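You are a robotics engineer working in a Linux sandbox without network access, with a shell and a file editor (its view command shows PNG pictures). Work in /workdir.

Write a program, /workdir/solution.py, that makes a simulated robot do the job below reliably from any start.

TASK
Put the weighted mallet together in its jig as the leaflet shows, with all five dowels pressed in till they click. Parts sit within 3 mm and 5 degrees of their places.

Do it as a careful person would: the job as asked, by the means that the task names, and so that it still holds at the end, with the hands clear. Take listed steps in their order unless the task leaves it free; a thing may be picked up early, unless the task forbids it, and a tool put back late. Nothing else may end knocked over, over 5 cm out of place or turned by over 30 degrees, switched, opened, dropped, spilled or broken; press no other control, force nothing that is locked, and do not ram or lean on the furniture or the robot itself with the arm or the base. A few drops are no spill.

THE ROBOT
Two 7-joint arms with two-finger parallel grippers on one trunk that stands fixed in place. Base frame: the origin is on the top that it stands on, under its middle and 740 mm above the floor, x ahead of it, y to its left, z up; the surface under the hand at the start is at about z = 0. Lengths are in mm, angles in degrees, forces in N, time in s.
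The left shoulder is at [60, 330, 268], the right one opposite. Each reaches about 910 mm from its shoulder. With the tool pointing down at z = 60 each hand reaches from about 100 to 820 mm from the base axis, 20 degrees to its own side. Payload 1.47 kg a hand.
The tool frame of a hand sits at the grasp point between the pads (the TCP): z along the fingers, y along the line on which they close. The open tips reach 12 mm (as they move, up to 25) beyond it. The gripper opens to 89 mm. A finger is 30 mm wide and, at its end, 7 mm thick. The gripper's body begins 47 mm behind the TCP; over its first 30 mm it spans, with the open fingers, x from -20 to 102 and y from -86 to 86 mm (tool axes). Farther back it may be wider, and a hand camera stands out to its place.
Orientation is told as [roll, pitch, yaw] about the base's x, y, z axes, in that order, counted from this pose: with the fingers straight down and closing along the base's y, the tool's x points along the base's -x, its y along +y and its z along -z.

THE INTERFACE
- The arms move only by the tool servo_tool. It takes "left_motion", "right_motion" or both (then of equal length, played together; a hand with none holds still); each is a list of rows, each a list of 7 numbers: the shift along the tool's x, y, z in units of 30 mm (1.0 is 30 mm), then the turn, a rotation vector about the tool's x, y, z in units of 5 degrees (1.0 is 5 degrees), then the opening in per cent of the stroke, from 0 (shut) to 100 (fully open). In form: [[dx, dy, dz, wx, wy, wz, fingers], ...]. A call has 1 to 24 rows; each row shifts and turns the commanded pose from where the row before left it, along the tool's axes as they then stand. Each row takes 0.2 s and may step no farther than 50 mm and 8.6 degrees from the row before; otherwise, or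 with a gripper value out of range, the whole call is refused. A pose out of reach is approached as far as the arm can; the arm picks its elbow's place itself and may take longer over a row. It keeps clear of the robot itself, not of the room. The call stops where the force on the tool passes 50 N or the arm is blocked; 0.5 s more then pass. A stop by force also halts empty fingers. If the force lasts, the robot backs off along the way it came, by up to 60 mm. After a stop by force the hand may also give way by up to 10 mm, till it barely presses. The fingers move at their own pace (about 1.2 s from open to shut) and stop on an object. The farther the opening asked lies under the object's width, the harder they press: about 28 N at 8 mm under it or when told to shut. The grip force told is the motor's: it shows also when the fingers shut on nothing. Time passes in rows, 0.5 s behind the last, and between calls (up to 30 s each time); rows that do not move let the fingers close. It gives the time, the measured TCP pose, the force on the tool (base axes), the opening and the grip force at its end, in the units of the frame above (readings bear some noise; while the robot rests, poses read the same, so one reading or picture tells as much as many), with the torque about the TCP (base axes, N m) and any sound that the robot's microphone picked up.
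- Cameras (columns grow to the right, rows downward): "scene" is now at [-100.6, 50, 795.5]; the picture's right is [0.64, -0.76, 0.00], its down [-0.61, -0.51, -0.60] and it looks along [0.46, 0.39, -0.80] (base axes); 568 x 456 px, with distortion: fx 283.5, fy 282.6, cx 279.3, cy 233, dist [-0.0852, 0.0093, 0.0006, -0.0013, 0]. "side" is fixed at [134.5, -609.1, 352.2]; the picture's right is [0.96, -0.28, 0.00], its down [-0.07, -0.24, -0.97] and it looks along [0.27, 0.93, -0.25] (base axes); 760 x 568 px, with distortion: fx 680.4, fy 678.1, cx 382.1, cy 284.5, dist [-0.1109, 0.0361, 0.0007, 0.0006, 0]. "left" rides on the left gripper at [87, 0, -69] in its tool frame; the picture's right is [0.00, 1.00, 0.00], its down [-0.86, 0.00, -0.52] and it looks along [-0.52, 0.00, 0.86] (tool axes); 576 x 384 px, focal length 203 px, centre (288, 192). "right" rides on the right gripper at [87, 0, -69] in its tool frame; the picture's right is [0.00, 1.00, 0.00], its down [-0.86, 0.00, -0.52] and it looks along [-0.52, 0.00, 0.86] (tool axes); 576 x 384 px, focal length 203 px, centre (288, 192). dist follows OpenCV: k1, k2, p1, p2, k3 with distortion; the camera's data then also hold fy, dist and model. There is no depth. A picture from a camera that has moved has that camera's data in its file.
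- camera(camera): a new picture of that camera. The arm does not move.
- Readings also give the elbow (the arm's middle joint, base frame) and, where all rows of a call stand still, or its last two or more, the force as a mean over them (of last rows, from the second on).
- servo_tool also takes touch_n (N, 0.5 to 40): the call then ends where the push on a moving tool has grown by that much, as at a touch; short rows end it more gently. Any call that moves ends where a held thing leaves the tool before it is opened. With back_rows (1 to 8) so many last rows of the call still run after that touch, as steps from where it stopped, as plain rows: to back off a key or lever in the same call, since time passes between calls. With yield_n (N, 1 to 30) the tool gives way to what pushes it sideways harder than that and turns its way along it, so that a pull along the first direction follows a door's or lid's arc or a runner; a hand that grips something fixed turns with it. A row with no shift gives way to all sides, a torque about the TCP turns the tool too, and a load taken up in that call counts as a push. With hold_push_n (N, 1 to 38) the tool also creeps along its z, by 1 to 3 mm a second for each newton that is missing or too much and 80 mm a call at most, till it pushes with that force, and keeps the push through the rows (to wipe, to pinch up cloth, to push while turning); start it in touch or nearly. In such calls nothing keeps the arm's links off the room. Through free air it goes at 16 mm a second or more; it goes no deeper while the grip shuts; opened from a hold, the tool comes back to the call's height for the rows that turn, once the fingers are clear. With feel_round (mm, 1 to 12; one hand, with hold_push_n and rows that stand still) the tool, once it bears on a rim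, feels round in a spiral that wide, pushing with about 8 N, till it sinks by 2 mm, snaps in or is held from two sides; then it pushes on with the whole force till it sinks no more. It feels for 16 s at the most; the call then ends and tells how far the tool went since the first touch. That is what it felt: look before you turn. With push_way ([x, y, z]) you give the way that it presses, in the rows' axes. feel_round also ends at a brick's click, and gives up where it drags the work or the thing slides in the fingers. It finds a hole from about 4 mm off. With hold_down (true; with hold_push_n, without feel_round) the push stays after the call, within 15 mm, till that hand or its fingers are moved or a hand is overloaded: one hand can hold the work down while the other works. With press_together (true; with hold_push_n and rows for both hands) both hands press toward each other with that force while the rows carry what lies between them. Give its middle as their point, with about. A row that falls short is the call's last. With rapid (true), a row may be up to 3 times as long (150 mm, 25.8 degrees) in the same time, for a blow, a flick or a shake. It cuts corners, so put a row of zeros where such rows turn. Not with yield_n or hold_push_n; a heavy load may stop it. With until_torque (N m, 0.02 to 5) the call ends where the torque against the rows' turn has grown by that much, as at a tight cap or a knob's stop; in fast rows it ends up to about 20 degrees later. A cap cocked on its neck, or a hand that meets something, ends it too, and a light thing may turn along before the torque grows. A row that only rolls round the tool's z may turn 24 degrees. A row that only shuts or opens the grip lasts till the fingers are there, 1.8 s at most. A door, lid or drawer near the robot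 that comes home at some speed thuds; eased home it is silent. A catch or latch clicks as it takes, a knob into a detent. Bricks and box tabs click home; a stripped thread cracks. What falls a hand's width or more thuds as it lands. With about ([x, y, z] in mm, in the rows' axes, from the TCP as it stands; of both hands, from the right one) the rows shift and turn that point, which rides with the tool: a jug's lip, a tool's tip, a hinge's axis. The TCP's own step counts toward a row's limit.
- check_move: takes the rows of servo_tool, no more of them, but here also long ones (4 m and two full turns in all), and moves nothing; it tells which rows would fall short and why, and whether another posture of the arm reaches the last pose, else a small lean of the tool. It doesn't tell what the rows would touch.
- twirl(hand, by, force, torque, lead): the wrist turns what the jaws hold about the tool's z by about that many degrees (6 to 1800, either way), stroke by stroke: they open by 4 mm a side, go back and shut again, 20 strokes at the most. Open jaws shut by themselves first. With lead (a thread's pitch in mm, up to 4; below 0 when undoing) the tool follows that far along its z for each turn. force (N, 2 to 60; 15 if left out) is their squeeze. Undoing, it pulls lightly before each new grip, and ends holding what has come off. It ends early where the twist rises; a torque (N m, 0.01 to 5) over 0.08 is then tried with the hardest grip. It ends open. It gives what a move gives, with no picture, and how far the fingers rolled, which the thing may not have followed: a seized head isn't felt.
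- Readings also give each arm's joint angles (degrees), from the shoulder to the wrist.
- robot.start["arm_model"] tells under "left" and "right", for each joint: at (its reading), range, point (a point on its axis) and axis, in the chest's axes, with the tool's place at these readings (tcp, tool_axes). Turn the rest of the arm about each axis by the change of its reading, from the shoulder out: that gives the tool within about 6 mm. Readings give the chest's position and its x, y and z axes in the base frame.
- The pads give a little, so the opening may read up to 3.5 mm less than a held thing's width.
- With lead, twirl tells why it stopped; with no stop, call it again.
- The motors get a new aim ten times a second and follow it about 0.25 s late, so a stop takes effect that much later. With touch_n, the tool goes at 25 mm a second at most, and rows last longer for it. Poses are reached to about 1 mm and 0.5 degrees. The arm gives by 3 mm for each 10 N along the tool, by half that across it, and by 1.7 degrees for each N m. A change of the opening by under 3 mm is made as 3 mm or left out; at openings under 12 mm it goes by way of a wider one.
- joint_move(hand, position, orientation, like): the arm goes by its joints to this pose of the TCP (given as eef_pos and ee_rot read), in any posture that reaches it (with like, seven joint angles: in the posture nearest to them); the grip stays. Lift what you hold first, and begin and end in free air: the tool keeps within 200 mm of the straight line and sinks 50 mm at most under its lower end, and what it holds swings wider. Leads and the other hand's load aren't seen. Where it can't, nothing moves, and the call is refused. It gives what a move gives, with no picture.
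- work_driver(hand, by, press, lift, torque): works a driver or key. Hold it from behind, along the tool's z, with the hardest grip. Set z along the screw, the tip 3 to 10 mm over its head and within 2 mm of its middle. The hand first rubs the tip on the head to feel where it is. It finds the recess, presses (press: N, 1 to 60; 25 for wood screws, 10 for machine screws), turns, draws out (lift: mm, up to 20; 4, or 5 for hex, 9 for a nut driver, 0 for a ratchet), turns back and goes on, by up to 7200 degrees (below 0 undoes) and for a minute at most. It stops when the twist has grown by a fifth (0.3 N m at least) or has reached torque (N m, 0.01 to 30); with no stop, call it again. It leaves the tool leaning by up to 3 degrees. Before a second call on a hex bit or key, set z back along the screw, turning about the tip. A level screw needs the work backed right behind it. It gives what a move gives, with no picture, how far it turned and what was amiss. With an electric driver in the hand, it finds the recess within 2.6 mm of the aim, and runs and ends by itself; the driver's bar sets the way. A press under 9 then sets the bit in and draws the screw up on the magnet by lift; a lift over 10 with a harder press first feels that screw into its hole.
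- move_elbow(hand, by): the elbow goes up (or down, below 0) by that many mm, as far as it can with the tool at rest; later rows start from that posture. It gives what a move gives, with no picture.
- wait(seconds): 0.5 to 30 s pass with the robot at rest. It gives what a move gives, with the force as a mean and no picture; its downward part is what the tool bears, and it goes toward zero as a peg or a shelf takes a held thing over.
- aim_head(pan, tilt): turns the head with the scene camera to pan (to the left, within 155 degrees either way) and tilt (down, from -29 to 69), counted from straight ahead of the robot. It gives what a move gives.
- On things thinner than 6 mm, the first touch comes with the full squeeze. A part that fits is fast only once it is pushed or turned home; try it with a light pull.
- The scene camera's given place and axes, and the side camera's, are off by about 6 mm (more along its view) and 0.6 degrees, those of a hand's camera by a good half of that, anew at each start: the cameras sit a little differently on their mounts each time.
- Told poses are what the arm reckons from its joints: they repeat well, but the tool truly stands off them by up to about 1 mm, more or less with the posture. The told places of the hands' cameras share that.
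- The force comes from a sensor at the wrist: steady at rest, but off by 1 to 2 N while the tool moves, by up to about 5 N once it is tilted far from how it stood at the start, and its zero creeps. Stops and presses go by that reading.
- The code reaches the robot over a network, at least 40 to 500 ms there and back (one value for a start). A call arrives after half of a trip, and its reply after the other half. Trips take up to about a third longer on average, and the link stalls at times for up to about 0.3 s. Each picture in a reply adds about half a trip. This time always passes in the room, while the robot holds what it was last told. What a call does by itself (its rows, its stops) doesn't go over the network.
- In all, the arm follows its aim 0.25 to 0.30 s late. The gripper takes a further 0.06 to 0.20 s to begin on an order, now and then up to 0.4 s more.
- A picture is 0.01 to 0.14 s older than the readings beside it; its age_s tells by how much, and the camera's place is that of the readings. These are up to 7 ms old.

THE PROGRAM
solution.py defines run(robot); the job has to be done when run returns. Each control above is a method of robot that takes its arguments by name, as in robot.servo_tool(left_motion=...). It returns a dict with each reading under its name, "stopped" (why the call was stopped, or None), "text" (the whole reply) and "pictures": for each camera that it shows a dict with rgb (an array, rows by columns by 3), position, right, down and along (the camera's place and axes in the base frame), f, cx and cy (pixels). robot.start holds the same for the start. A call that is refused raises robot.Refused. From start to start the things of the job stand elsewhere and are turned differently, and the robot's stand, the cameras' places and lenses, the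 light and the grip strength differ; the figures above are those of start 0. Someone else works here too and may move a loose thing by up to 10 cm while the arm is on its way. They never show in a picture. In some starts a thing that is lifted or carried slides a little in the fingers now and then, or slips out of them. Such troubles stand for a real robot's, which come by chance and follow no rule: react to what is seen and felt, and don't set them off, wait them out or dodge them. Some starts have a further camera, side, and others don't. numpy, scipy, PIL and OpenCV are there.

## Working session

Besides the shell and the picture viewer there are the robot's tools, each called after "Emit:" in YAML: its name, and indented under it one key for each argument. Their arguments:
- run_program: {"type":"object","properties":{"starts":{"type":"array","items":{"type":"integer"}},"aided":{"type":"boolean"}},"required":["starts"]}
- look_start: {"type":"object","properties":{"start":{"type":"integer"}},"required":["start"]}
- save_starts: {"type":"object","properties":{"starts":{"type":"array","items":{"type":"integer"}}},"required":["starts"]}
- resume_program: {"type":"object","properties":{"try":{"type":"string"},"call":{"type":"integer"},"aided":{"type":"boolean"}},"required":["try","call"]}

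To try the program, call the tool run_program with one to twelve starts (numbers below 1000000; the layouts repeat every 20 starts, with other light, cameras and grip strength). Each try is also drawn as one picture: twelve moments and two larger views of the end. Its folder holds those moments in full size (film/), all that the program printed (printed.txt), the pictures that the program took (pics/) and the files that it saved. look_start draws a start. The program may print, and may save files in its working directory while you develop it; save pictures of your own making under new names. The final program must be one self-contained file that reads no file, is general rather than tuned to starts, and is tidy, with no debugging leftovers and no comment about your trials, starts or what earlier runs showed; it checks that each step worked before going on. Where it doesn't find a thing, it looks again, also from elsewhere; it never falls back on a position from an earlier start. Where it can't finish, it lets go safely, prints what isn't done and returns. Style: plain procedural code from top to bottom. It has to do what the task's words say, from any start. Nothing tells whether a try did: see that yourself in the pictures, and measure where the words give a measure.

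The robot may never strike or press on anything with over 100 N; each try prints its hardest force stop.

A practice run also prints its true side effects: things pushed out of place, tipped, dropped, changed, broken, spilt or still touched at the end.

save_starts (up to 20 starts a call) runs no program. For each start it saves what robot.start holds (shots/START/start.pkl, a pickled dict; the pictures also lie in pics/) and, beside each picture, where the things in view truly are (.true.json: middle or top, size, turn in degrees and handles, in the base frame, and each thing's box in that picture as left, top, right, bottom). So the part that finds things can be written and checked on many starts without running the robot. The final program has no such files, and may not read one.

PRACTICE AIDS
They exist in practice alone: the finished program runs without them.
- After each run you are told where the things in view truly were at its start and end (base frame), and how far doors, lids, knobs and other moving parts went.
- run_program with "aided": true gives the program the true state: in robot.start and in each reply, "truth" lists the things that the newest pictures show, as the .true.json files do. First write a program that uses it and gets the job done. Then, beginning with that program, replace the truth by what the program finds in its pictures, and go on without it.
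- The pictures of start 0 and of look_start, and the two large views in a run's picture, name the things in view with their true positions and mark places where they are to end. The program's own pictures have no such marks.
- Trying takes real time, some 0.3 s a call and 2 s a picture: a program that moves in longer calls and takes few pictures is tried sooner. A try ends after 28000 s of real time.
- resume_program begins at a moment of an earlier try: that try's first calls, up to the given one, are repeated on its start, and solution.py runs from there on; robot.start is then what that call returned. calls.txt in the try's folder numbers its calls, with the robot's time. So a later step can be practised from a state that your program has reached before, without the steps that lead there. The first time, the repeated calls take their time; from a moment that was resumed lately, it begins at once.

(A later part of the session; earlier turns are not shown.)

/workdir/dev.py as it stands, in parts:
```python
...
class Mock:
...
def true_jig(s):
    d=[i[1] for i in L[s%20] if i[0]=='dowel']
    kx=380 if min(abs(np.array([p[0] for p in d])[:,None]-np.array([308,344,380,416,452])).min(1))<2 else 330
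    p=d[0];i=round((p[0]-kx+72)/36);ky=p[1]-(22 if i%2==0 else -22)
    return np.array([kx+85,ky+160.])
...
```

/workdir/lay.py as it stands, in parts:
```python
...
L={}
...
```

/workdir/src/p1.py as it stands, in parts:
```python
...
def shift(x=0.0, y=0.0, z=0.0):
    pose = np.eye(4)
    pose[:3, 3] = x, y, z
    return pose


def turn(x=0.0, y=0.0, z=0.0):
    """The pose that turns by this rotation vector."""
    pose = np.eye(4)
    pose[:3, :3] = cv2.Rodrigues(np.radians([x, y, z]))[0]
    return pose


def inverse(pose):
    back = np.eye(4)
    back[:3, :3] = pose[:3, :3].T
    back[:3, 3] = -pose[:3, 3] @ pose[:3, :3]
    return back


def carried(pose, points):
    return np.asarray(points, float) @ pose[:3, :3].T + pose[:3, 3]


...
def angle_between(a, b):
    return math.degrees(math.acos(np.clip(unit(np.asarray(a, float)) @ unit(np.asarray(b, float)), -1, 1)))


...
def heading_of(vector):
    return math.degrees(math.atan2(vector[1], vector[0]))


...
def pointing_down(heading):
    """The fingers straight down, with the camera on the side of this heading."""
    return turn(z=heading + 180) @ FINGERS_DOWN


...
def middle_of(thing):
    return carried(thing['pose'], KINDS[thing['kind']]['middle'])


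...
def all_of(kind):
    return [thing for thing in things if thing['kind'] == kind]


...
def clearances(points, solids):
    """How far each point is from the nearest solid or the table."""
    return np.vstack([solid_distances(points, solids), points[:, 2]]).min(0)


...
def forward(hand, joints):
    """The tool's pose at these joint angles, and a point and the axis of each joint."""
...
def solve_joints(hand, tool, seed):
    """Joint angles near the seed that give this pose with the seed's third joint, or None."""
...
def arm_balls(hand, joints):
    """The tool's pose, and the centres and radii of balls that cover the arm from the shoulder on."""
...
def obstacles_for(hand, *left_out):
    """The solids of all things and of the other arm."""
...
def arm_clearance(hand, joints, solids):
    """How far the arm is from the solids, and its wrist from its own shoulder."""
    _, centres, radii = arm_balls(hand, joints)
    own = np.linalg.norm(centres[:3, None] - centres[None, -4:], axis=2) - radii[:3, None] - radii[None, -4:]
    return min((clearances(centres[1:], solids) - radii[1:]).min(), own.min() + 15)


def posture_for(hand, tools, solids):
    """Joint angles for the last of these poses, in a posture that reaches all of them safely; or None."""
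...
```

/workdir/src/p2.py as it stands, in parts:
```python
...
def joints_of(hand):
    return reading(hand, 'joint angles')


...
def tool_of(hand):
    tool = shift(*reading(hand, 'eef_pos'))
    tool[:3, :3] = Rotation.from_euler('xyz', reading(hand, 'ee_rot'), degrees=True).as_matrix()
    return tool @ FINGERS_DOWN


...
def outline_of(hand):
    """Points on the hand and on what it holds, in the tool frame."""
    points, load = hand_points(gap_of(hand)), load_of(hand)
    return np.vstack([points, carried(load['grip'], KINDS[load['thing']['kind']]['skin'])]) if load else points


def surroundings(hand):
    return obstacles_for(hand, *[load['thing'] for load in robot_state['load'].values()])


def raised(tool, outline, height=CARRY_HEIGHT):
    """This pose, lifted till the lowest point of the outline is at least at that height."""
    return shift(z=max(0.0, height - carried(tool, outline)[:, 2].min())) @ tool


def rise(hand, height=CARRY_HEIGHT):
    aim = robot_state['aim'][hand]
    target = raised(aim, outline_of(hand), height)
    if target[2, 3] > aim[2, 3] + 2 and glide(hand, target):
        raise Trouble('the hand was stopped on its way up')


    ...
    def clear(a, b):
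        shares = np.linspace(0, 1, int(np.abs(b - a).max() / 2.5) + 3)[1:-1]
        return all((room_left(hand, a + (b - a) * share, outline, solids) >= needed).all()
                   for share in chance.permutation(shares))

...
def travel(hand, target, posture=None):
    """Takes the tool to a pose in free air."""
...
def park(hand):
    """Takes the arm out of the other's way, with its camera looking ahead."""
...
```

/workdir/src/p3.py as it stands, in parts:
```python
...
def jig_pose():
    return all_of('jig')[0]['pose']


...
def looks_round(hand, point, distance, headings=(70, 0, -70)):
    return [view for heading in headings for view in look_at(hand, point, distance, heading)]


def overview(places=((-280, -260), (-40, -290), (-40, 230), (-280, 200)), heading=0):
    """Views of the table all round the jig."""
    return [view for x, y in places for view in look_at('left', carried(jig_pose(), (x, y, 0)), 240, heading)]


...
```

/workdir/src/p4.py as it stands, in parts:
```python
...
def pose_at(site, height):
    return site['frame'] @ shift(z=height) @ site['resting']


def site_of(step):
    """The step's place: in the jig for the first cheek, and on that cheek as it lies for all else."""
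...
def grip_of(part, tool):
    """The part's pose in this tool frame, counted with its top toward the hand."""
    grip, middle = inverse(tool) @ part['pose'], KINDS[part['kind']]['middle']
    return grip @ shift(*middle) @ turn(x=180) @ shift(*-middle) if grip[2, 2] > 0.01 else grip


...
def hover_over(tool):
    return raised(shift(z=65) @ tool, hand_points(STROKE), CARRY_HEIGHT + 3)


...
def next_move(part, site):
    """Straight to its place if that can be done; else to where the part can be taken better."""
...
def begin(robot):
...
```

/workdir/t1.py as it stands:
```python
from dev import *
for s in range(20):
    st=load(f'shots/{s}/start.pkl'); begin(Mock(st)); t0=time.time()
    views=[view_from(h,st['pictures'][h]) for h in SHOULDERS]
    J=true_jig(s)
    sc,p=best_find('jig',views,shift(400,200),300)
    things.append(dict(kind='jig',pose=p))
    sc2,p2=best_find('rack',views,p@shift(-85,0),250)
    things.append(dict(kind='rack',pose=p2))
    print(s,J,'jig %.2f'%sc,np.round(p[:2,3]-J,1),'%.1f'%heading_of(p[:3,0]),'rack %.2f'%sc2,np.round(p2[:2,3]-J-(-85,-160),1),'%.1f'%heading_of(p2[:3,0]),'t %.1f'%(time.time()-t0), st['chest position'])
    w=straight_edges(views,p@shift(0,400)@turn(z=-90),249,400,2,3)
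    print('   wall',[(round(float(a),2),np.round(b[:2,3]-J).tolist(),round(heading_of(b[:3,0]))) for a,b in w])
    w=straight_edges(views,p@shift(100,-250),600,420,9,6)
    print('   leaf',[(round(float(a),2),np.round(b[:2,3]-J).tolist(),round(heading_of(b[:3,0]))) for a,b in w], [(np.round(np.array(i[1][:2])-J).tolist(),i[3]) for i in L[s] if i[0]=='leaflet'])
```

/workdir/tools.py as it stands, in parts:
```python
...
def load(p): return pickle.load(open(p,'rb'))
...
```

```bash
cd /workdir; cat > t2.py <<'E'
from dev import *
NAMES={'marked cheek':('marked cheek',-90),'red cheek':('red cheek',-90),'mallet handle':('handle',90),'core block':('block',90),'brass weight':('weight',0)}
def setup(s):
    st=load(f'shots/{s}/start.pkl'); begin(Mock(st)); robot_state['reading']=dict(st)
    J=true_jig(s); jig=shift(*J)
    things.append(dict(kind='jig',pose=jig,fixed=True)); things.append(dict(kind='rack',pose=jig@shift(-85,-160),fixed=True))
    things.append(dict(kind='wall',pose=shift(y=J[1]+390)))
    things.append(dict(kind='leaflet',pose=jig@shift(116,-715)@turn(y=36)))
    things.extend(dict(kind='dowel', pose=all_of('rack')[0]['pose'] @ shift(x, y, 4)) for x, y in RACK_HOLES)
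    for n,p,sz,yaw in L[s]:
        if n=='leaflet' and p[1]>J[1]-400: things.append(dict(kind='leaflet',pose=shift(p[0],p[1])@turn(z=yaw+90)@shift(-92)@turn(y=36)))
        if n in NAMES:
            k,d=NAMES[n]; things.append(dict(kind=k,pose=shift(p[0],p[1])@turn(z=yaw+d)@shift(95 if k=='handle' else 0)))
            robot_state['spots'].append(middle_of(things[-1])*(1,1,0))
    robot_state['calibrated']={'left','right'}
LOG=[]
def set_arm(hand,joints):
    tool=forward(hand,joints)[0]; r=robot_state['reading']
    r[hand+'_joint angles']=list(joints); r[hand+'_eef_pos']=list(tool[:3,3]); r[hand+'_ee_rot']=list(Rotation.from_matrix((tool@FINGERS_DOWN)[:3,:3]).as_euler('xyz',degrees=True))
    robot_state['aim'][hand]=tool
    for h,l in robot_state['load'].items(): l['thing']['pose']=tool_of(h)@l['grip']
def call(control,**a):
    if control=='joint_move':
        LOG.append(np.round(a['like']).astype(int).tolist()); set_arm(a['hand'],np.array(a['like']))
    return ''
def glide(hand,target,stride=20,touch=None):
    j=solve_joints(hand,target,joints_of(hand))
    if j is None: print('   GLIDE FAIL'); return False
    set_arm(hand,j); return False
def look(hand): return dict(hand=hand)
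def sim_step(step,part=None,verbose=False):
    if part is None:
        part=min([t for t in all_of(step[0]) if not t.get('fixed')],key=lambda t:middle_of(t)[0])
    for k in range(4):
        t0=time.time(); LOG.clear()
        park('right')
        plan=next_move(part,site_of(step)); hand=plan['hand']; site=plan['site']; tp=time.time()-t0
        hover=hover_over(plan['tool'])
        travel(hand,hover,posture_for(hand,[plan['tool'],hover],obstacles_for(hand,part))); n1=len(LOG); j1=LOG[-1]
        glide(hand,plan['tool'])
        grip=grip_of(part,plan['tool']); robot_state['load'][hand]=dict(thing=part,grip=grip,width=plan['width']); robot_state['reading'][hand+'_finger_gap']=plan['width']
        low = pose_at(site, site['release']) @ inverse(grip)
        hover = raised(pose_at(site, site['entry'] + 16) @ inverse(grip), outline_of(hand))
        travel(hand, hover, posture_for(hand, [low, hover], surroundings(hand)))
        glide(hand,low); robot_state['load'].clear(); part['pose']=pose_at(site,0); rise(hand); robot_state['reading'][hand+'_finger_gap']=STROKE
        tl=angle_between(plan['tool'][:3,2],(0,0,-1)); g=inverse(grip)
        odd=hand!='left' or not site['final'] or tl>1 or plan['spare']<20 or len(LOG)>2 or abs(j1[4])>90 or abs(j1[2])>1 or time.time()-t0>2
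        if odd or verbose: print('  ',step[0],hand,'final' if site['final'] else 'spare %s'%np.round(site['frame'][:3,3]),'at',np.round(plan['tool'][:3,3]),'head %.0f tilt %.0f'%(heading_of(plan['tool'][:3,0]),tl),'w',plan['width'],'spare',plan['spare'],'tcp in part',np.round(g[:3,3],1),'put head %.0f'%heading_of(low[:3,0]),'ways',n1,len(LOG)-n1,j1,'t %.1f %.1f'%(tp,time.time()-t0))
        if site['final']: part['fixed']=True; return
    print('   NOT DONE')
if __name__=='__main__':
  for s in map(int,sys.argv[1:]):
    setup(s); print('layout',s)
    try:
        park('right'); print('   park',LOG); LOG.clear()
        n=len(looks_round('left', carried(jig_pose(), (-70, -60, 0)), 170, (90, 0, -90)))+len(overview()); print('   views',n,len(LOG))
        for step in STEPS: sim_step(step,verbose=s==0)
    except Trouble as e: print('   TROUBLE',e)
E
time python t2.py $(seq 0 19)
```

```text
Still running in the background as job /tmp/bash_jobs.1000/0452169cedcc (pid 1993).
```

```bash
cat /tmp/bash_jobs.1000/0452169cedcc/stdout /tmp/bash_jobs.1000/0452169cedcc/stderr; kill -INT -- -$(cat /tmp/bash_jobs.1000/0452169cedcc/pid); sleep 2; cat /tmp/bash_jobs.1000/0452169cedcc/stdout /tmp/bash_jobs.1000/0452169cedcc/stderr
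```

```text
layout 0
   park []
   views 0 0
   TROUBLE there is no way to take hold of the marked cheek
layout 1
   park []
   views 0 0
   TROUBLE there is no way to take hold of the marked cheek
layout 2
   park []
   views 0 0
   TROUBLE there is no way to take hold of the marked cheek
layout 3
   park []
   views 0 0
   TROUBLE there is no way to take hold of the marked cheek
layout 4
   park []
   views 0 0
   TROUBLE there is no way to take hold of the marked cheek
layout 5
   park []
   views 0 0
   TROUBLE there is no way to take hold of the marked cheek
layout 6
   park []
   views 0 0
   TROUBLE there is no way to take hold of the marked cheek
layout 7
   park []
   views 0 0
   TROUBLE there is no way to take hold of the marked cheek
layout 8
   park []
   views 0 0
   TROUBLE there is no way to take hold of the marked cheek
layout 9
   park []
Traceback (most recent call last):
  File "/workdir/t2.py", line 56, in <module>
    n=len(looks_round('left', carried(jig_pose(), (-70, -60, 0)), 170, (90, 0, -90)))+len(overview()); print('   views',n,len(LOG))
                                                                                          ~~~~~~~~^^
  File "sol", line 890, in overview
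  File "sol", line 877, in look_at
  File "sol", line 357, in posture_for
  File "sol", line 308, in solve_joints
KeyboardInterrupt
```

```bash
cd /workdir; cat > t3.py <<'E'
from t2 import *
setup(0)
for hand in SHOULDERS:
    j=joints_of(hand); T=forward(hand,j)[0]; print(np.round(T,2),'\n',np.round(tool_of(hand),2))
    so=obstacles_for(hand); _,c,r=arm_balls(hand,j); print(np.round(np.c_[c,r,clearances(c,so)-r])); print(arm_clearance(hand,j,so))
    print(np.round(np.linalg.norm(c[:3, None] - c[None, -4:], axis=2) - r[:3, None] - r[None, -4:]))
tool=shift(400,250,200)@pointing_down(0)
hand='left';side=-1
bearing = heading_of(carried(tool, (0, 0, -247)) - SHOULDERS[hand])
roll = side * (bearing - heading_of(tool[:3, 1]) - 90)
print(bearing,roll,solve_joints(hand,tool,[side*bearing,-10,0,135,0,50,roll]))
print(robot_state['model']['left'])
E
python t3.py; wc -l src/*
```

```text
[[ -1.     0.    -0.   357.91]
 [  0.     1.     0.   538.95]
 [  0.     0.    -1.   356.07]
 [  0.     0.     0.     1.  ]] 
 [[ -1.    0.    0.  357.8]
 [  0.    1.    0.  538.7]
 [ -0.    0.   -1.  355.8]
 [  0.    0.    0.    1. ]]
[[ 60. 330. 268.  58.  10.]
 [113. 288. 268.  58.  12.]
 [ 72. 272. 358.  58. 100.]
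 [ 31. 257. 448.  58. 156.]
 [-10. 242. 538.  58. 139.]
 [ 28. 272. 558.  55. 173.]
 [-19. 329. 565.  55. 230.]
 [ 61. 369. 574.  55. 216.]
 [140. 410. 584.  48. 182.]
 [220. 450. 593.  48. 142.]
 [300. 490. 603.  48. 102.]
 [338. 444. 603.  48. 148.]
 [358. 539. 506.  45.  56.]
 [358. 539. 446.  45.  56.]]
11.856996786276355
[[336. 344. 332. 302.]
 [328. 327. 321. 290.]
 [293. 294. 315. 298.]]
[[ -1.     0.    -0.   532.06]
 [  0.     1.    -0.    28.76]
 [  0.    -0.    -1.   264.11]
 [  0.     0.     0.     1.  ]] 
 [[ -1.    0.    0.  532.2]
 [ -0.    1.   -0.   28.4]
 [ -0.   -0.   -1.  263.8]
 [  0.    0.    0.    1. ]]
[[  60. -330.  268.   58.   10.]
 [  90. -391.  268.   58.   12.]
 [ 116. -353.  357.   58.   99.]
 [ 142. -315.  446.   58.  190.]
 [ 168. -277.  535.   58.  221.]
 [ 204. -245.  514.   55.  219.]
 [ 157. -187.  522.   55.  144.]
 [ 236. -146.  519.   55.  177.]
 [ 316. -104.  517.   48.  239.]
 [ 395.  -63.  514.   48.  307.]
 [ 475.  -21.  511.   48.  330.]
 [ 514.  -66.  511.   48.  303.]
 [ 532.   29.  414.   45.  230.]
 [ 532.   29.  354.   45.  195.]]
11.856996786276355
[[465. 472. 508. 496.]
 [481. 481. 524. 513.]
 [406. 408. 465. 462.]]
-13.240519915187203 13.240519915187193 [ 1.32436974e+01 -2.16466840e+01  0.00000000e+00  1.43146342e+02
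  1.79737986e-03  5.85063853e+01  1.32436976e+01]
{'at': array([-51.4 , -22.59,  12.9 , 117.54,   4.95,  84.61, 140.03]), 'range': array([[-175.,  175.],
       [-116.,  118.],
       [-175.,  175.],
       [  -3.,  181.],
       [-175.,  175.],
       [ -95.,  178.],
       [-175.,  175.]]), 'point': array([[ 60. , 330. ,   0. ],
       [ 60. , 330. ,   0. ],
       [-10.2, 242. , 270.5],
       [ 28.4, 271.6, 290.2],
       [299.8, 490.1, 334.6],
       [299.8, 490.1, 334.6],
       [358. , 538.8, 237.5]]), 'axis': array([[ 0.00000000e+00,  0.00000000e+00, -1.00000000e+00],
       [-7.81590230e-01,  6.23792203e-01,  0.00000000e+00],
       [ 2.39685731e-01,  3.00282123e-01, -9.23245036e-01],
       [-6.33268600e-01,  7.69161862e-01,  8.57957459e-02],
       [-7.63324835e-01, -6.39020791e-01,  9.48030845e-02],
       [-6.41894268e-01,  7.66793153e-01, -9.99991070e-05],
       [ 5.99999784e-04,  5.99999784e-04,  9.99999640e-01]]), 'tcp': array([357.9, 538.7,  87.7]), 'tool_axes': array([[-1.e+00,  7.e-04,  6.e-04],
       [ 7.e-04,  1.e+00, -6.e-04],
       [-6.e-04, -6.e-04, -1.e+00]])}
  362 src/p1.py
  435 src/p2.py
  204 src/p3.py
  399 src/p4.py
 1400 total
```

```bash
cd /workdir; sed -i 's/clearances(centres\[1:\], solids) - radii\[1:\]/clearances(centres[2:], solids) - radii[2:]/' src/p1.py; time timeout 500 python -u t2.py $(seq 0 19)
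```

```text
layout 0Traceback (most recent call last):
  File "/workdir/t2.py", line 55, in <module>
    park('right'); print('   park',LOG); LOG.clear()
    ~~~~^^^^^^^^^
  File "sol", line 535, in park
  File "sol", line 519, in travel
  File "sol", line 394, in call
AttributeError: 'Mock' object has no attribute 'joint_move'

real	0m0.805s
user	0m0.948s
sys	0m0.061s
```

```bash
cd /workdir; sed -i "1s/.*/exec(open('\/workdir\/dev.py').read())/" t2.py t1.py; time timeout 500 python -u t2.py $(seq 0 19)
```

```text
layout 0
   park [[-19, -40, 0, 136, 0, 84, 126]]
   views 7 7
   marked cheek left final at [168. 526.  27.] head 22 tilt 0 w 58 spare 20 tcp in part [ 0.   0.  27.1] put head 90 ways 1 1 [-10, -68, -60, 170, -57, 73, 3] t 0.2 0.4
   dowel left final at [308. 112.  62.] head 0 tilt 0 w 10 spare 20 tcp in part [ 0.  0. 58.] put head 0 ways 1 1 [41, -18, 0, 154, 0, 45, 41] t 0.1 0.3
   dowel left final at [344.  68.  62.] head 0 tilt 0 w 10 spare 20 tcp in part [ 0.  0. 58.] put head 0 ways 1 1 [43, -7, 0, 143, 0, 44, 43] t 0.1 0.3
   dowel left final at [380. 112.  62.] head 0 tilt 0 w 10 spare 20 tcp in part [ 0.  0. 58.] put head 0 ways 1 1 [34, -7, 0, 143, 0, 44, 34] t 0.1 0.2
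   dowel left final at [416.  68.  62.] head 0 tilt 0 w 10 spare 20 tcp in part [ 0.  0. 58.] put head 0 ways 1 1 [36, 3, 0, 132, 0, 46, 36] t 0.1 0.2
   dowel left final at [452. 112.  62.] head 0 tilt 0 w 10 spare 20 tcp in part [ 0.  0. 58.] put head 0 ways 1 1 [29, 4, 0, 130, 0, 46, 29] t 0.1 0.2
   handle left final at [326. 396.  32.] head -1 tilt 0 w 32 spare 20 tcp in part [-88.   -0.   31.6] put head 0 ways 1 1 [-14, -26, 0, 166, 0, 41, -15] t 0.1 0.2
   block left final at [228.  48.  28.] head 51 tilt 0 w 58 spare 20 tcp in part [ 0.   0.  28.1] put head 90 ways 1 1 [59, -14, 0, 156, 0, 38, 110] t 0.1 0.3
   block left final at [334. -29.  28.] head 80 tilt 0 w 58 spare 20 tcp in part [ 0.   0.  28.1] put head 90 ways 1 1 [53, 8, 0, 131, 0, 41, 133] t 0.1 0.2
   weight left final at [168. 139.  34.] head 0 tilt 0 w 20 spare 20 tcp in part [ 0.   0.  34.1] put head 4 ways 1 1 [5, -10, 50, 148, -168, -39, -135] t 0.3 0.8
   weight left final at [517.  70.  34.] head 0 tilt 0 w 20 spare 20 tcp in part [ 0.   0.  34.1] put head -6 ways 1 1 [30, 20, 0, 114, 0, 46, 30] t 0.2 0.3
   red cheek left final at [543. 465.  24.] head 6 tilt 0 w 58 spare 20 tcp in part [ 0.   0.  24.1] put head 90 ways 1 1 [-16, 16, 0, 120, 0, 44, -10] t 0.0 0.3
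layout 1
   park [[-16, 16, 0, 120, 0, 44, -10], [11, 0, 0, 139, 0, 41, 101], [-19, -40, 0, 136, 0, 84, 126]]
   views 7 7
layout 2
   park [[-13, -8, 0, 150, 0, 38, -67], [24, 5, 0, 132, 0, 42, 114], [-19, -40, 0, 136, 0, 84, 126]]
   views 7 7
   weight left final at [226. 186.  34.] head 105 tilt 0 w 20 spare 20 tcp in part [-10.6   0.   34.1] put head -0 ways 1 1 [-15, -10, 50, 148, -168, -39, -50] t 5.2 5.7
   weight left final at [504. 242.  34.] head -75 tilt 0 w 20 spare 20 tcp in part [-10.3  -2.2  34.1] put head 12 ways 1 1 [11, 8, 0, 131, 0, 41, -64] t 4.3 4.5
layout 3
   park [[-38, 4, 0, 136, 0, 40, -65], [-3, -1, 0, 140, 0, 41, 87], [-19, -40, 0, 136, 0, 84, 126]]
   views 7 7
   dowel left final at [256. 262.  64.] head 0 tilt 10 w 10 spare 20 tcp in part [-1.7  0.  60.2] put head 0 ways 1 1 [62, -26, -25, 157, 154, -42, -123] t 2.0 2.5
   block left final at [467. 280.  28.] head 68 tilt 0 w 58 spare 12 tcp in part [-0.  -7.9 28.1] put head -90 ways 1 1 [7, 1, 0, 140, 0, 39, 75] t 0.3 0.6
   weight left final at [167. 205.  39.] head 0 tilt 10 w 20 spare 20 tcp in part [-1.1  1.3 38.8] put head 11 ways 1 1 [69, -23, 0, 163, 165, -38, -99] t 4.0 4.5
layout 4
   park [[-53, 6, 0, 134, 0, 40, 26], [-11, -9, 0, 149, 0, 40, 79], [-19, -40, 0, 136, 0, 84, 126]]
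   views 7 7
   marked cheek left final at [287. 393.  27.] head 36 tilt 0 w 58 spare 20 tcp in part [ 0.   0.  27.1] put head 90 ways 1 1 [-31, -39, 20, 172, 17, 46, 8] t 0.1 0.3
   weight left final at [ 80. -68.  39.] head 90 tilt 10 w 20 spare 20 tcp in part [-0.1  7.  38.8] put head 1 ways 1 1 [70, 34, 25, 97, 165, -62, 11] t 5.7 6.1
   weight left final at [165. -65.  34.] head 0 tilt 0 w 20 spare 20 tcp in part [ 0.   0.  34.1] put head 13 ways 1 1 [57, 27, 25, 105, 165, -50, -92] t 0.2 0.7
layout 5
   park [[-10, -3, 0, 144, 0, 38, 39], [24, 5, 0, 132, 0, 42, 114], [-19, -40, 0, 136, 0, 84, 126]]
   views 7 9
   marked cheek left final at [214. 361.  29.] head -54 tilt 10 w 58 spare 20 tcp in part [ 0.   1.1 29.4] put head 90 ways 1 2 [5, -12, 0, 156, 169, -43, 139] t 0.8 2.2
   handle left final at [336. 242.  32.] head -3 tilt 0 w 32 spare 20 tcp in part [-88.    0.   31.6] put head -0 ways 1 1 [0, -24, 20, 163, 12, 40, 6] t 0.1 0.2
   block left spare [305.  46.  16.] at [  97. -188.   30.] head 70 tilt 0 w 48 spare 20 tcp in part [ 0.   0.  29.9] put head 90 ways 2 2 [22, 57, 80, 111, -61, 71, -166] t 3.4 7.9
   block left spare [305. 154.  16.] at [305.  46.  46.] head 90 tilt 0 w 48 spare 20 tcp in part [ 0.   0.  29.9] put head 90 ways 1 1 [49, -7, 0, 146, 0, 41, 139] t 5.4 5.5
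   block left spare [305.  46.  16.] at [305. 154.  46.] head 90 tilt 0 w 48 spare 20 tcp in part [ 0.   0.  29.9] put head 90 ways 1 1 [17, -23, 20, 160, 11, 43, 117] t 6.1 6.2
   block left spare [305. 154.  16.] at [305.  46.  46.] head 90 tilt 0 w 48 spare 20 tcp in part [ 0.   0.  29.9] put head 90 ways 1 1 [49, -7, 0, 146, 0, 41, 139] t 5.2 5.3
   NOT DONE
   block left spare [305.  46.  16.] at [305. 154.  46.] head 90 tilt 0 w 48 spare 20 tcp in part [ 0.   0.  29.9] put head 90 ways 1 1 [17, -23, 20, 160, 11, 43, 117] t 6.0 6.1
   block left spare [305. 154.  16.] at [305.  46.  46.] head 90 tilt 0 w 48 spare 20 tcp in part [ 0.   0.  29.9] put head 90 ways 1 1 [49, -7, 0, 146, 0, 41, 139] t 5.4 5.5
   block left spare [305.  46.  16.] at [305. 154.  46.] head 90 tilt 0 w 48 spare 20 tcp in part [ 0.   0.  29.9] put head 90 ways 1 1 [17, -23, 20, 160, 11, 43, 117] t 6.2 6.4
   block left spare [305. 154.  16.] at [305.  46.  46.] head 90 tilt 0 w 48 spare 20 tcp in part [ 0.   0.  29.9] put head 90 ways 1 1 [49, -7, 0, 146, 0, 41, 139] t 5.2 5.3
   NOT DONE
   red cheek left final at [449. 375.  26.] head -90 tilt 10 w 58 spare 20 tcp in part [-0.   1.1 26.4] put head 90 ways 2 2 [1, 23, 0, 111, 166, -48, 101] t 0.6 3.7
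layout 6
   park [[19, 4, -3, 117, 85, -7, 71], [1, 23, 0, 111, 166, -48, 101], [25, 6, 10, 130, 86, -27, 104], [30, -1, 0, 141, 15, 36, 108], [-19, -40, 0, 136, 0, 84, 126]]
   views 7 7
   handle left final at [183. 261.  32.] head 90 tilt 0 w 32 spare 20 tcp in part [-88.    0.   31.6] put head -0 ways 1 1 [106, -47, -50, 168, 137, -55, 5] t 0.1 0.5
   weight left final at [237. 245.  39.] head 60 tilt 10 w 20 spare 20 tcp in part [-1.8  0.  38.8] put head -1 ways 1 1 [42, -10, 0, 152, 165, -41, -66] t 4.2 4.6
layout 7
   park [[-37, -3, 0, 145, 0, 38, -25], [-3, -1, 0, 140, 0, 41, 87], [-19, -40, 0, 136, 0, 84, 126]]
   views 7 7
   marked cheek left final at [137. 528.  27.] head -58 tilt 0 w 58 spare 20 tcp in part [ 0.   0.  27.1] put head 90 ways 2 1 [-125, -12, 50, 150, -165, -39, 34] t 0.2 1.5
   block left final at [181. 236.  28.] head 92 tilt 0 w 58 spare 20 tcp in part [ 0.   0.  28.1] put head 90 ways 1 1 [111, -40, -50, 165, 141, -50, 8] t 0.2 0.6
layout 8
   park [[-42, 9, 0, 130, 0, 41, 13], [-3, -1, 0, 140, 0, 41, 87], [-19, -40, 0, 136, 0, 84, 126]]
   views 7 7
   marked cheek left final at [161. 473.  29.] head 44 tilt 10 w 58 spare 20 tcp in part [ 0.  -1.1 29.4] put head 90 ways 3 1 [-101, -31, 25, 166, -150, -38, 123] t 0.6 2.5
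   block left final at [572.  50.  28.] head -48 tilt 0 w 58 spare 12 tcp in part [ 0.   0.  28.1] put head 90 ways 2 1 [29, 30, 0, 99, 0, 51, -19] t 0.1 1.9
layout 9
   park [[-27, 2, 0, 138, 0, 39, -1], [11, 0, 0, 139, 0, 41, 101], [-19, -40, 0, 136, 0, 84, 126]]
   views 7 7
   marked cheek left final at [231. 488.  27.] head -25 tilt 0 w 58 spare 20 tcp in part [ 0.   0.  27.1] put head 90 ways 1 1 [-10, -46, -40, 171, -35, 53, -42] t 0.1 0.4
   block left final at [583. -18.  28.] head -45 tilt 0 w 58 spare 20 tcp in part [ 0.   0.  28.1] put head 90 ways 2 1 [34, 38, 0, 85, 0, 57, -11] t 0.1 1.6
layout 10
   park [[-24, 11, 0, 126, 0, 42, -104], [11, 0, 0, 139, 0, 41, 101], [-19, -40, 0, 136, 0, 84, 126]]
   views 7 7
   marked cheek left spare [355. 150.  16.] at [181. 458.  28.] head -44 tilt 25 w 58 spare 20 tcp in part [-0.  -2.6 28.5] put head -0 ways 2 2 [-9, -3, 0, 154, 153, -47, 149] t 1.7 5.5
   block left final at [177.  19.  28.] head 24 tilt 0 w 58 spare 20 tcp in part [ 0.   0.  28.1] put head 90 ways 1 1 [28, 19, 50, 125, 160, -45, -65] t 0.1 0.6
   weight left final at [334.  50.  41.] head 75 tilt 10 w 20 spare 20 tcp in part [ 0.3  1.7 41.3] put head -11 ways 1 1 [49, 0, 0, 138, -11, 48, 132] t 6.3 6.6
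layout 11
   park [[-13, -6, 0, 148, 0, 38, -21], [24, 5, 0, 132, 0, 42, 114], [-19, -40, 0, 136, 0, 84, 126]]
   views 7 7
   block left final at [186. 236.  28.] head 16 tilt 0 w 58 spare 20 tcp in part [ 0.   0.  28.1] put head 90 ways 1 1 [108, -37, -50, 164, 142, -49, -72] t 0.1 0.5
   weight left final at [270. 237.  34.] head 0 tilt 0 w 20 spare 12 tcp in part [ 0.   0.  34.1] put head -9 ways 1 1 [-9, -48, 40, 172, 36, 54, -2] t 0.4 0.7
   red cheek left final at [447. 663.  26.] head -50 tilt 10 w 58 spare 20 tcp in part [-0.  -1.1 26.4] put head 90 ways 1 1 [-37, 18, 0, 117, -14, 47, -78] t 0.1 0.4
layout 12
   park [[-37, 18, 0, 117, -14, 47, -78], [-7, 0, 0, 139, 14, 44, 72], [-19, -40, 0, 136, 0, 84, 126]]
   views 7 7
layout 13
   park [[-26, 3, 0, 137, 0, 40, 60], [11, 0, 0, 139, 0, 41, 101], [-19, -40, 0, 136, 0, 84, 126]]
   views 7 9
   marked cheek left final at [247. 363.  29.] head -82 tilt 10 w 58 spare 20 tcp in part [-0.   1.1 29.4] put head 90 ways 1 1 [7, -10, 0, 153, 165, -40, 117] t 0.6 1.0
   handle left final at [313. 241.  32.] head 1 tilt 0 w 32 spare 20 tcp in part [-88.    0.   31.6] put head -0 ways 1 1 [2, -29, 20, 167, 14, 42, 10] t 0.1 0.2
   block left final at [132.  -4.  28.] head 36 tilt 0 w 58 spare 20 tcp in part [ 0.   0.  28.1] put head 90 ways 1 1 [37, 21, 50, 123, 158, -46, -43] t 0.1 0.6
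   weight left final at [ 168. -256.   39.] head 0 tilt 10 w 20 spare 20 tcp in part [ 1.7 -0.2 38.8] put head -8 ways 1 1 [76, 33, 0, 92, 11, 58, 70] t 3.0 3.2
   red cheek left final at [463. 385.  24.] head 17 tilt 0 w 58 spare 20 tcp in part [ 0.   0.  24.1] put head 90 ways 1 1 [32, 1, -40, 140, 1, 39, 9] t 0.1 0.3
layout 14
   park [[32, 1, -40, 140, 1, 39, 9], [33, 2, 0, 137, 0, 41, 123], [-19, -40, 0, 136, 0, 84, 126]]
   views 7 7
   marked cheek left final at [165. 223.  27.] head 75 tilt 0 w 58 spare 20 tcp in part [-0.  42.9 27.1] put head 90 ways 2 1 [120, -41, -50, 166, 140, -52, 1] t 0.6 3.9
layout 15
   park [[-29, -32, 0, 170, 0, 42, -79], [18, 2, 0, 136, 0, 41, 108], [-19, -40, 0, 136, 0, 84, 126]]
   views 7 10
   marked cheek left final at [278. 377.  29.] head -1 tilt 10 w 58 spare 20 tcp in part [ -0.  -44.   29.4] put head 90 ways 1 1 [-11, -31, 0, 166, -2, 54, -10] t 1.8 2.0
   handle left final at [317. 248.  32.] head 1 tilt 0 w 32 spare 20 tcp in part [-88.    0.   31.6] put head -0 ways 1 1 [0, -29, 20, 166, 14, 42, 8] t 0.1 0.2
   weight left final at [ 149. -103.   34.] head 0 tilt 0 w 20 spare 20 tcp in part [ 0.   0.  34.1] put head 13 ways 1 1 [61, 33, 25, 96, 163, -54, -88] t 0.2 0.7
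   red cheek left final at [387. 368.  27.] head 82 tilt 0 w 58 spare 20 tcp in part [ 0.   0.  27.1] put head 90 ways 1 1 [-26, -15, 20, 156, 8, 38, 69] t 0.2 0.5
layout 16
   park [[-26, -15, 20, 156, 8, 38, 69], [33, 2, 0, 137, 0, 42, 123], [-19, -40, 0, 136, 0, 84, 126]]
   views 7 7
   marked cheek left spare [355. 150.  16.] at [237. 403.  27.] head -17 tilt 12 w 58 spare 20 tcp in part [ 0.  22.7 26.8] put head -0 ways 1 1 [-16, -40, 0, 172, -8, 58, -28] t 3.3 3.4
   GLIDE FAIL
   block left final at [151.  -7.  28.] head 90 tilt 0 w 58 spare 20 tcp in part [ 0.   0.  28.1] put head 90 ways 1 2 [54, 17, 25, 120, 170, -45, -5] t 0.1 1.9
layout 17
   park [[-14, -5, 0, 147, 0, 38, 71], [24, 5, 0, 132, 0, 42, 114], [-19, -40, 0, 136, 0, 84, 126]]
   views 7 7
   marked cheek left final at [256. 324.  29.] head -14 tilt 10 w 58 spare 20 tcp in part [ 0.   1.1 29.4] put head 90 ways 1 1 [-13, -40, 20, 171, 12, 58, -21] t 0.8 1.1
   GLIDE FAIL
   weight left final at [123. -19.  34.] head 0 tilt 0 w 20 spare 20 tcp in part [ 0.   0.  34.1] put head 9 ways 1 1 [59, 18, 25, 119, 169, -45, -90] t 0.2 0.7
   red cheek left final at [398. 390.  26.] head 86 tilt 10 w 58 spare 20 tcp in part [-0.   1.1 26.4] put head 90 ways 2 2 [0, 14, 0, 124, 165, -43, -84] t 0.4 3.9
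layout 18
   park [[16, 12, 4, 122, 112, -13, -42], [0, 14, 0, 124, 165, -43, -84], [14, 11, 7, 115, 112, -17, -19], [33, 12, 0, 122, -11, 52, 130], [-19, -40, 0, 136, 0, 84, 126]]
   views 7 7
   marked cheek left final at [153. 143.  27.] head 78 tilt 0 w 58 spare 20 tcp in part [ 0.   0.  27.1] put head 90 ways 2 1 [6, -13, 50, 150, -164, -39, -59] t 0.2 1.3
   weight left spare [355.  46.  16.] at [ 628. -206.   35.] head -15 tilt 25 w 20 spare 20 tcp in part [-4.1 -1.3 35.1] put head 18 ways 2 1 [46, 58, 0, 57, -18, 45, 42] t 13.6 15.2
   red cheek left final at [450. 375.  26.] head 73 tilt 10 w 58 spare 20 tcp in part [-0.   1.1 26.4] put head 90 ways 2 2 [1, 20, 0, 114, 166, -44, -96] t 0.6 3.6
layout 19
   park [[8, 18, 3, 114, 131, -23, -66], [1, 20, 0, 114, 166, -44, -96], [30, 12, 10, 109, 67, 2, 31], [33, 12, 0, 122, -11, 52, 130], [-19, -40, 0, 136, 0, 84, 126]]
   views 7 7
   marked cheek left final at [171. 457.  29.] head -70 tilt 10 w 58 spare 20 tcp in part [ 0.  -1.1 29.4] put head 90 ways 2 2 [-28, -19, 0, 161, 164, -38, 95] t 1.0 4.4
real	4m7.018s
user	4m6.274s
sys	0m0.840s
```

```bash
cd /workdir; grep -n "^jm" runs/004_start0/printed.txt | cut -c1-220 | sed -n '2p;22,23p'; cat > t3.py <<'E'
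exec(open('t2.py').read().split("if __name__")[0])
setup(0); park('right')
def why(p,h,hand='left'):
    so=obstacles_for(hand)
    for sw in (0,20,-20,40,-40):
        out=[]
        for tool in (shift(*p)@pointing_down(h),hover_over(shift(*p)@pointing_down(h))):
            side=-1
            bearing = heading_of(carried(tool, (0, 0, -247)) - SHOULDERS[hand])
            roll = side * (bearing - heading_of(tool[:3, 1]) - 90)
            j=solve_joints(hand,tool,[side*bearing-sw,-10,sw,135,0,50,roll])
            if j is None: out.append(None); continue
            _,c,r=arm_balls(hand,j)
            out.append((np.round(j).tolist(),np.round(clearances(c,so)-r).astype(int).tolist(),int((np.linalg.norm(c[:3, None] - c[None, -4:], axis=2) - r[:3, None] - r[None, -4:]).min())))
        print(p,sw,*out,sep='\n    ')
why((168,139,34),0); why((165,-65,34),0)
E
python t3.py
```

```text
3:jm left [168 526 200] [-61.1 -52.6   0.  162.    0.   70.6 -39.1] -> [167.8, 526.4, 199.7] [0.0, 0.1, -157.9] [-62.0, -52.6, 0.6, 162.1, 0.6, 70.4, -39.8] dt 2.6 None
(168, 139, 34)
    0
    None
    ([61.0, -43.0, 0.0, 175.0, 0.0, 48.0, 61.0], [10, 12, 84, 146, 77, 113, 76, 152, 183, 141, 124, 99, 128, 122], 57)
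(168, 139, 34)
    20
    None
    ([45.0, -45.0, 20.0, 175.0, 18.0, 50.0, 48.0], [10, 12, 82, 166, 105, 145, 108, 179, 189, 144, 126, 78, 128, 122], 50)
(168, 139, 34)
    -20
    None
    ([76.0, -45.0, -20.0, 175.0, -18.0, 50.0, 74.0], [10, 12, 82, 123, 51, 83, 48, 130, 172, 137, 126, 121, 128, 122], 52)
(168, 139, 34)
    40
    None
    ([29.0, -51.0, 40.0, 173.0, 37.0, 57.0, 34.0], [10, 12, 76, 158, 142, 187, 151, 214, 185, 144, 116, 57, 128, 122], 35)
(168, 139, 34)
    -40
    None
    ([92.0, -51.0, -40.0, 173.0, -37.0, 57.0, 87.0], [10, 12, 76, 98, 23, 52, 25, 111, 158, 131, 131, 116, 128, 122], 42)
(165, -65, 34)
    0
    ([75.0, 10.0, 0.0, 142.0, -0.0, 28.0, 75.0], [10, 12, 106, 191, 186, 146, 196, 145, 106, 71, 53, -5, 87, 79], 220)
    ([75.0, 0.0, 0.0, 140.0, 0.0, 40.0, 75.0], [10, 12, 108, 205, 230, 187, 231, 168, 118, 73, 53, -5, 87, 87], 226)
(165, -65, 34)
    20
    ([54.0, 11.0, 20.0, 142.0, -8.0, 28.0, 81.0], [10, 12, 106, 191, 197, 158, 212, 159, 119, 82, 60, 1, 87, 79], 197)
    ([55.0, 0.0, 20.0, 140.0, -0.0, 40.0, 75.0], [10, 12, 108, 205, 231, 187, 231, 168, 119, 74, 53, -5, 87, 87], 211)
(165, -65, 34)
    -20
    ([96.0, 11.0, -20.0, 142.0, 8.0, 28.0, 69.0], [10, 12, 106, 194, 177, 135, 180, 130, 93, 60, 45, -10, 87, 79], 227)
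    ([95.0, 0.0, -20.0, 140.0, 0.0, 40.0, 75.0], [10, 12, 108, 205, 230, 186, 230, 167, 118, 73, 52, -5, 87, 87], 235)
(165, -65, 34)
    40
    ([33.0, 14.0, 40.0, 141.0, -18.0, 29.0, 88.0], [10, 12, 105, 195, 212, 176, 233, 179, 136, 95, 70, 10, 87, 79], 170)
    ([35.0, 1.0, 40.0, 140.0, -1.0, 40.0, 76.0], [10, 12, 108, 205, 231, 188, 232, 169, 119, 74, 53, -5, 87, 87], 192)
(165, -65, 34)
    -40
    ([117.0, 14.0, -40.0, 141.0, 18.0, 29.0, 62.0], [10, 12, 105, 197, 167, 122, 160, 112, 76, 46, 36, -12, 87, 79], 229)
    ([115.0, 1.0, -40.0, 140.0, 1.0, 40.0, 75.0], [10, 12, 108, 205, 229, 186, 229, 167, 117, 73, 52, -6, 87, 87], 235)
```

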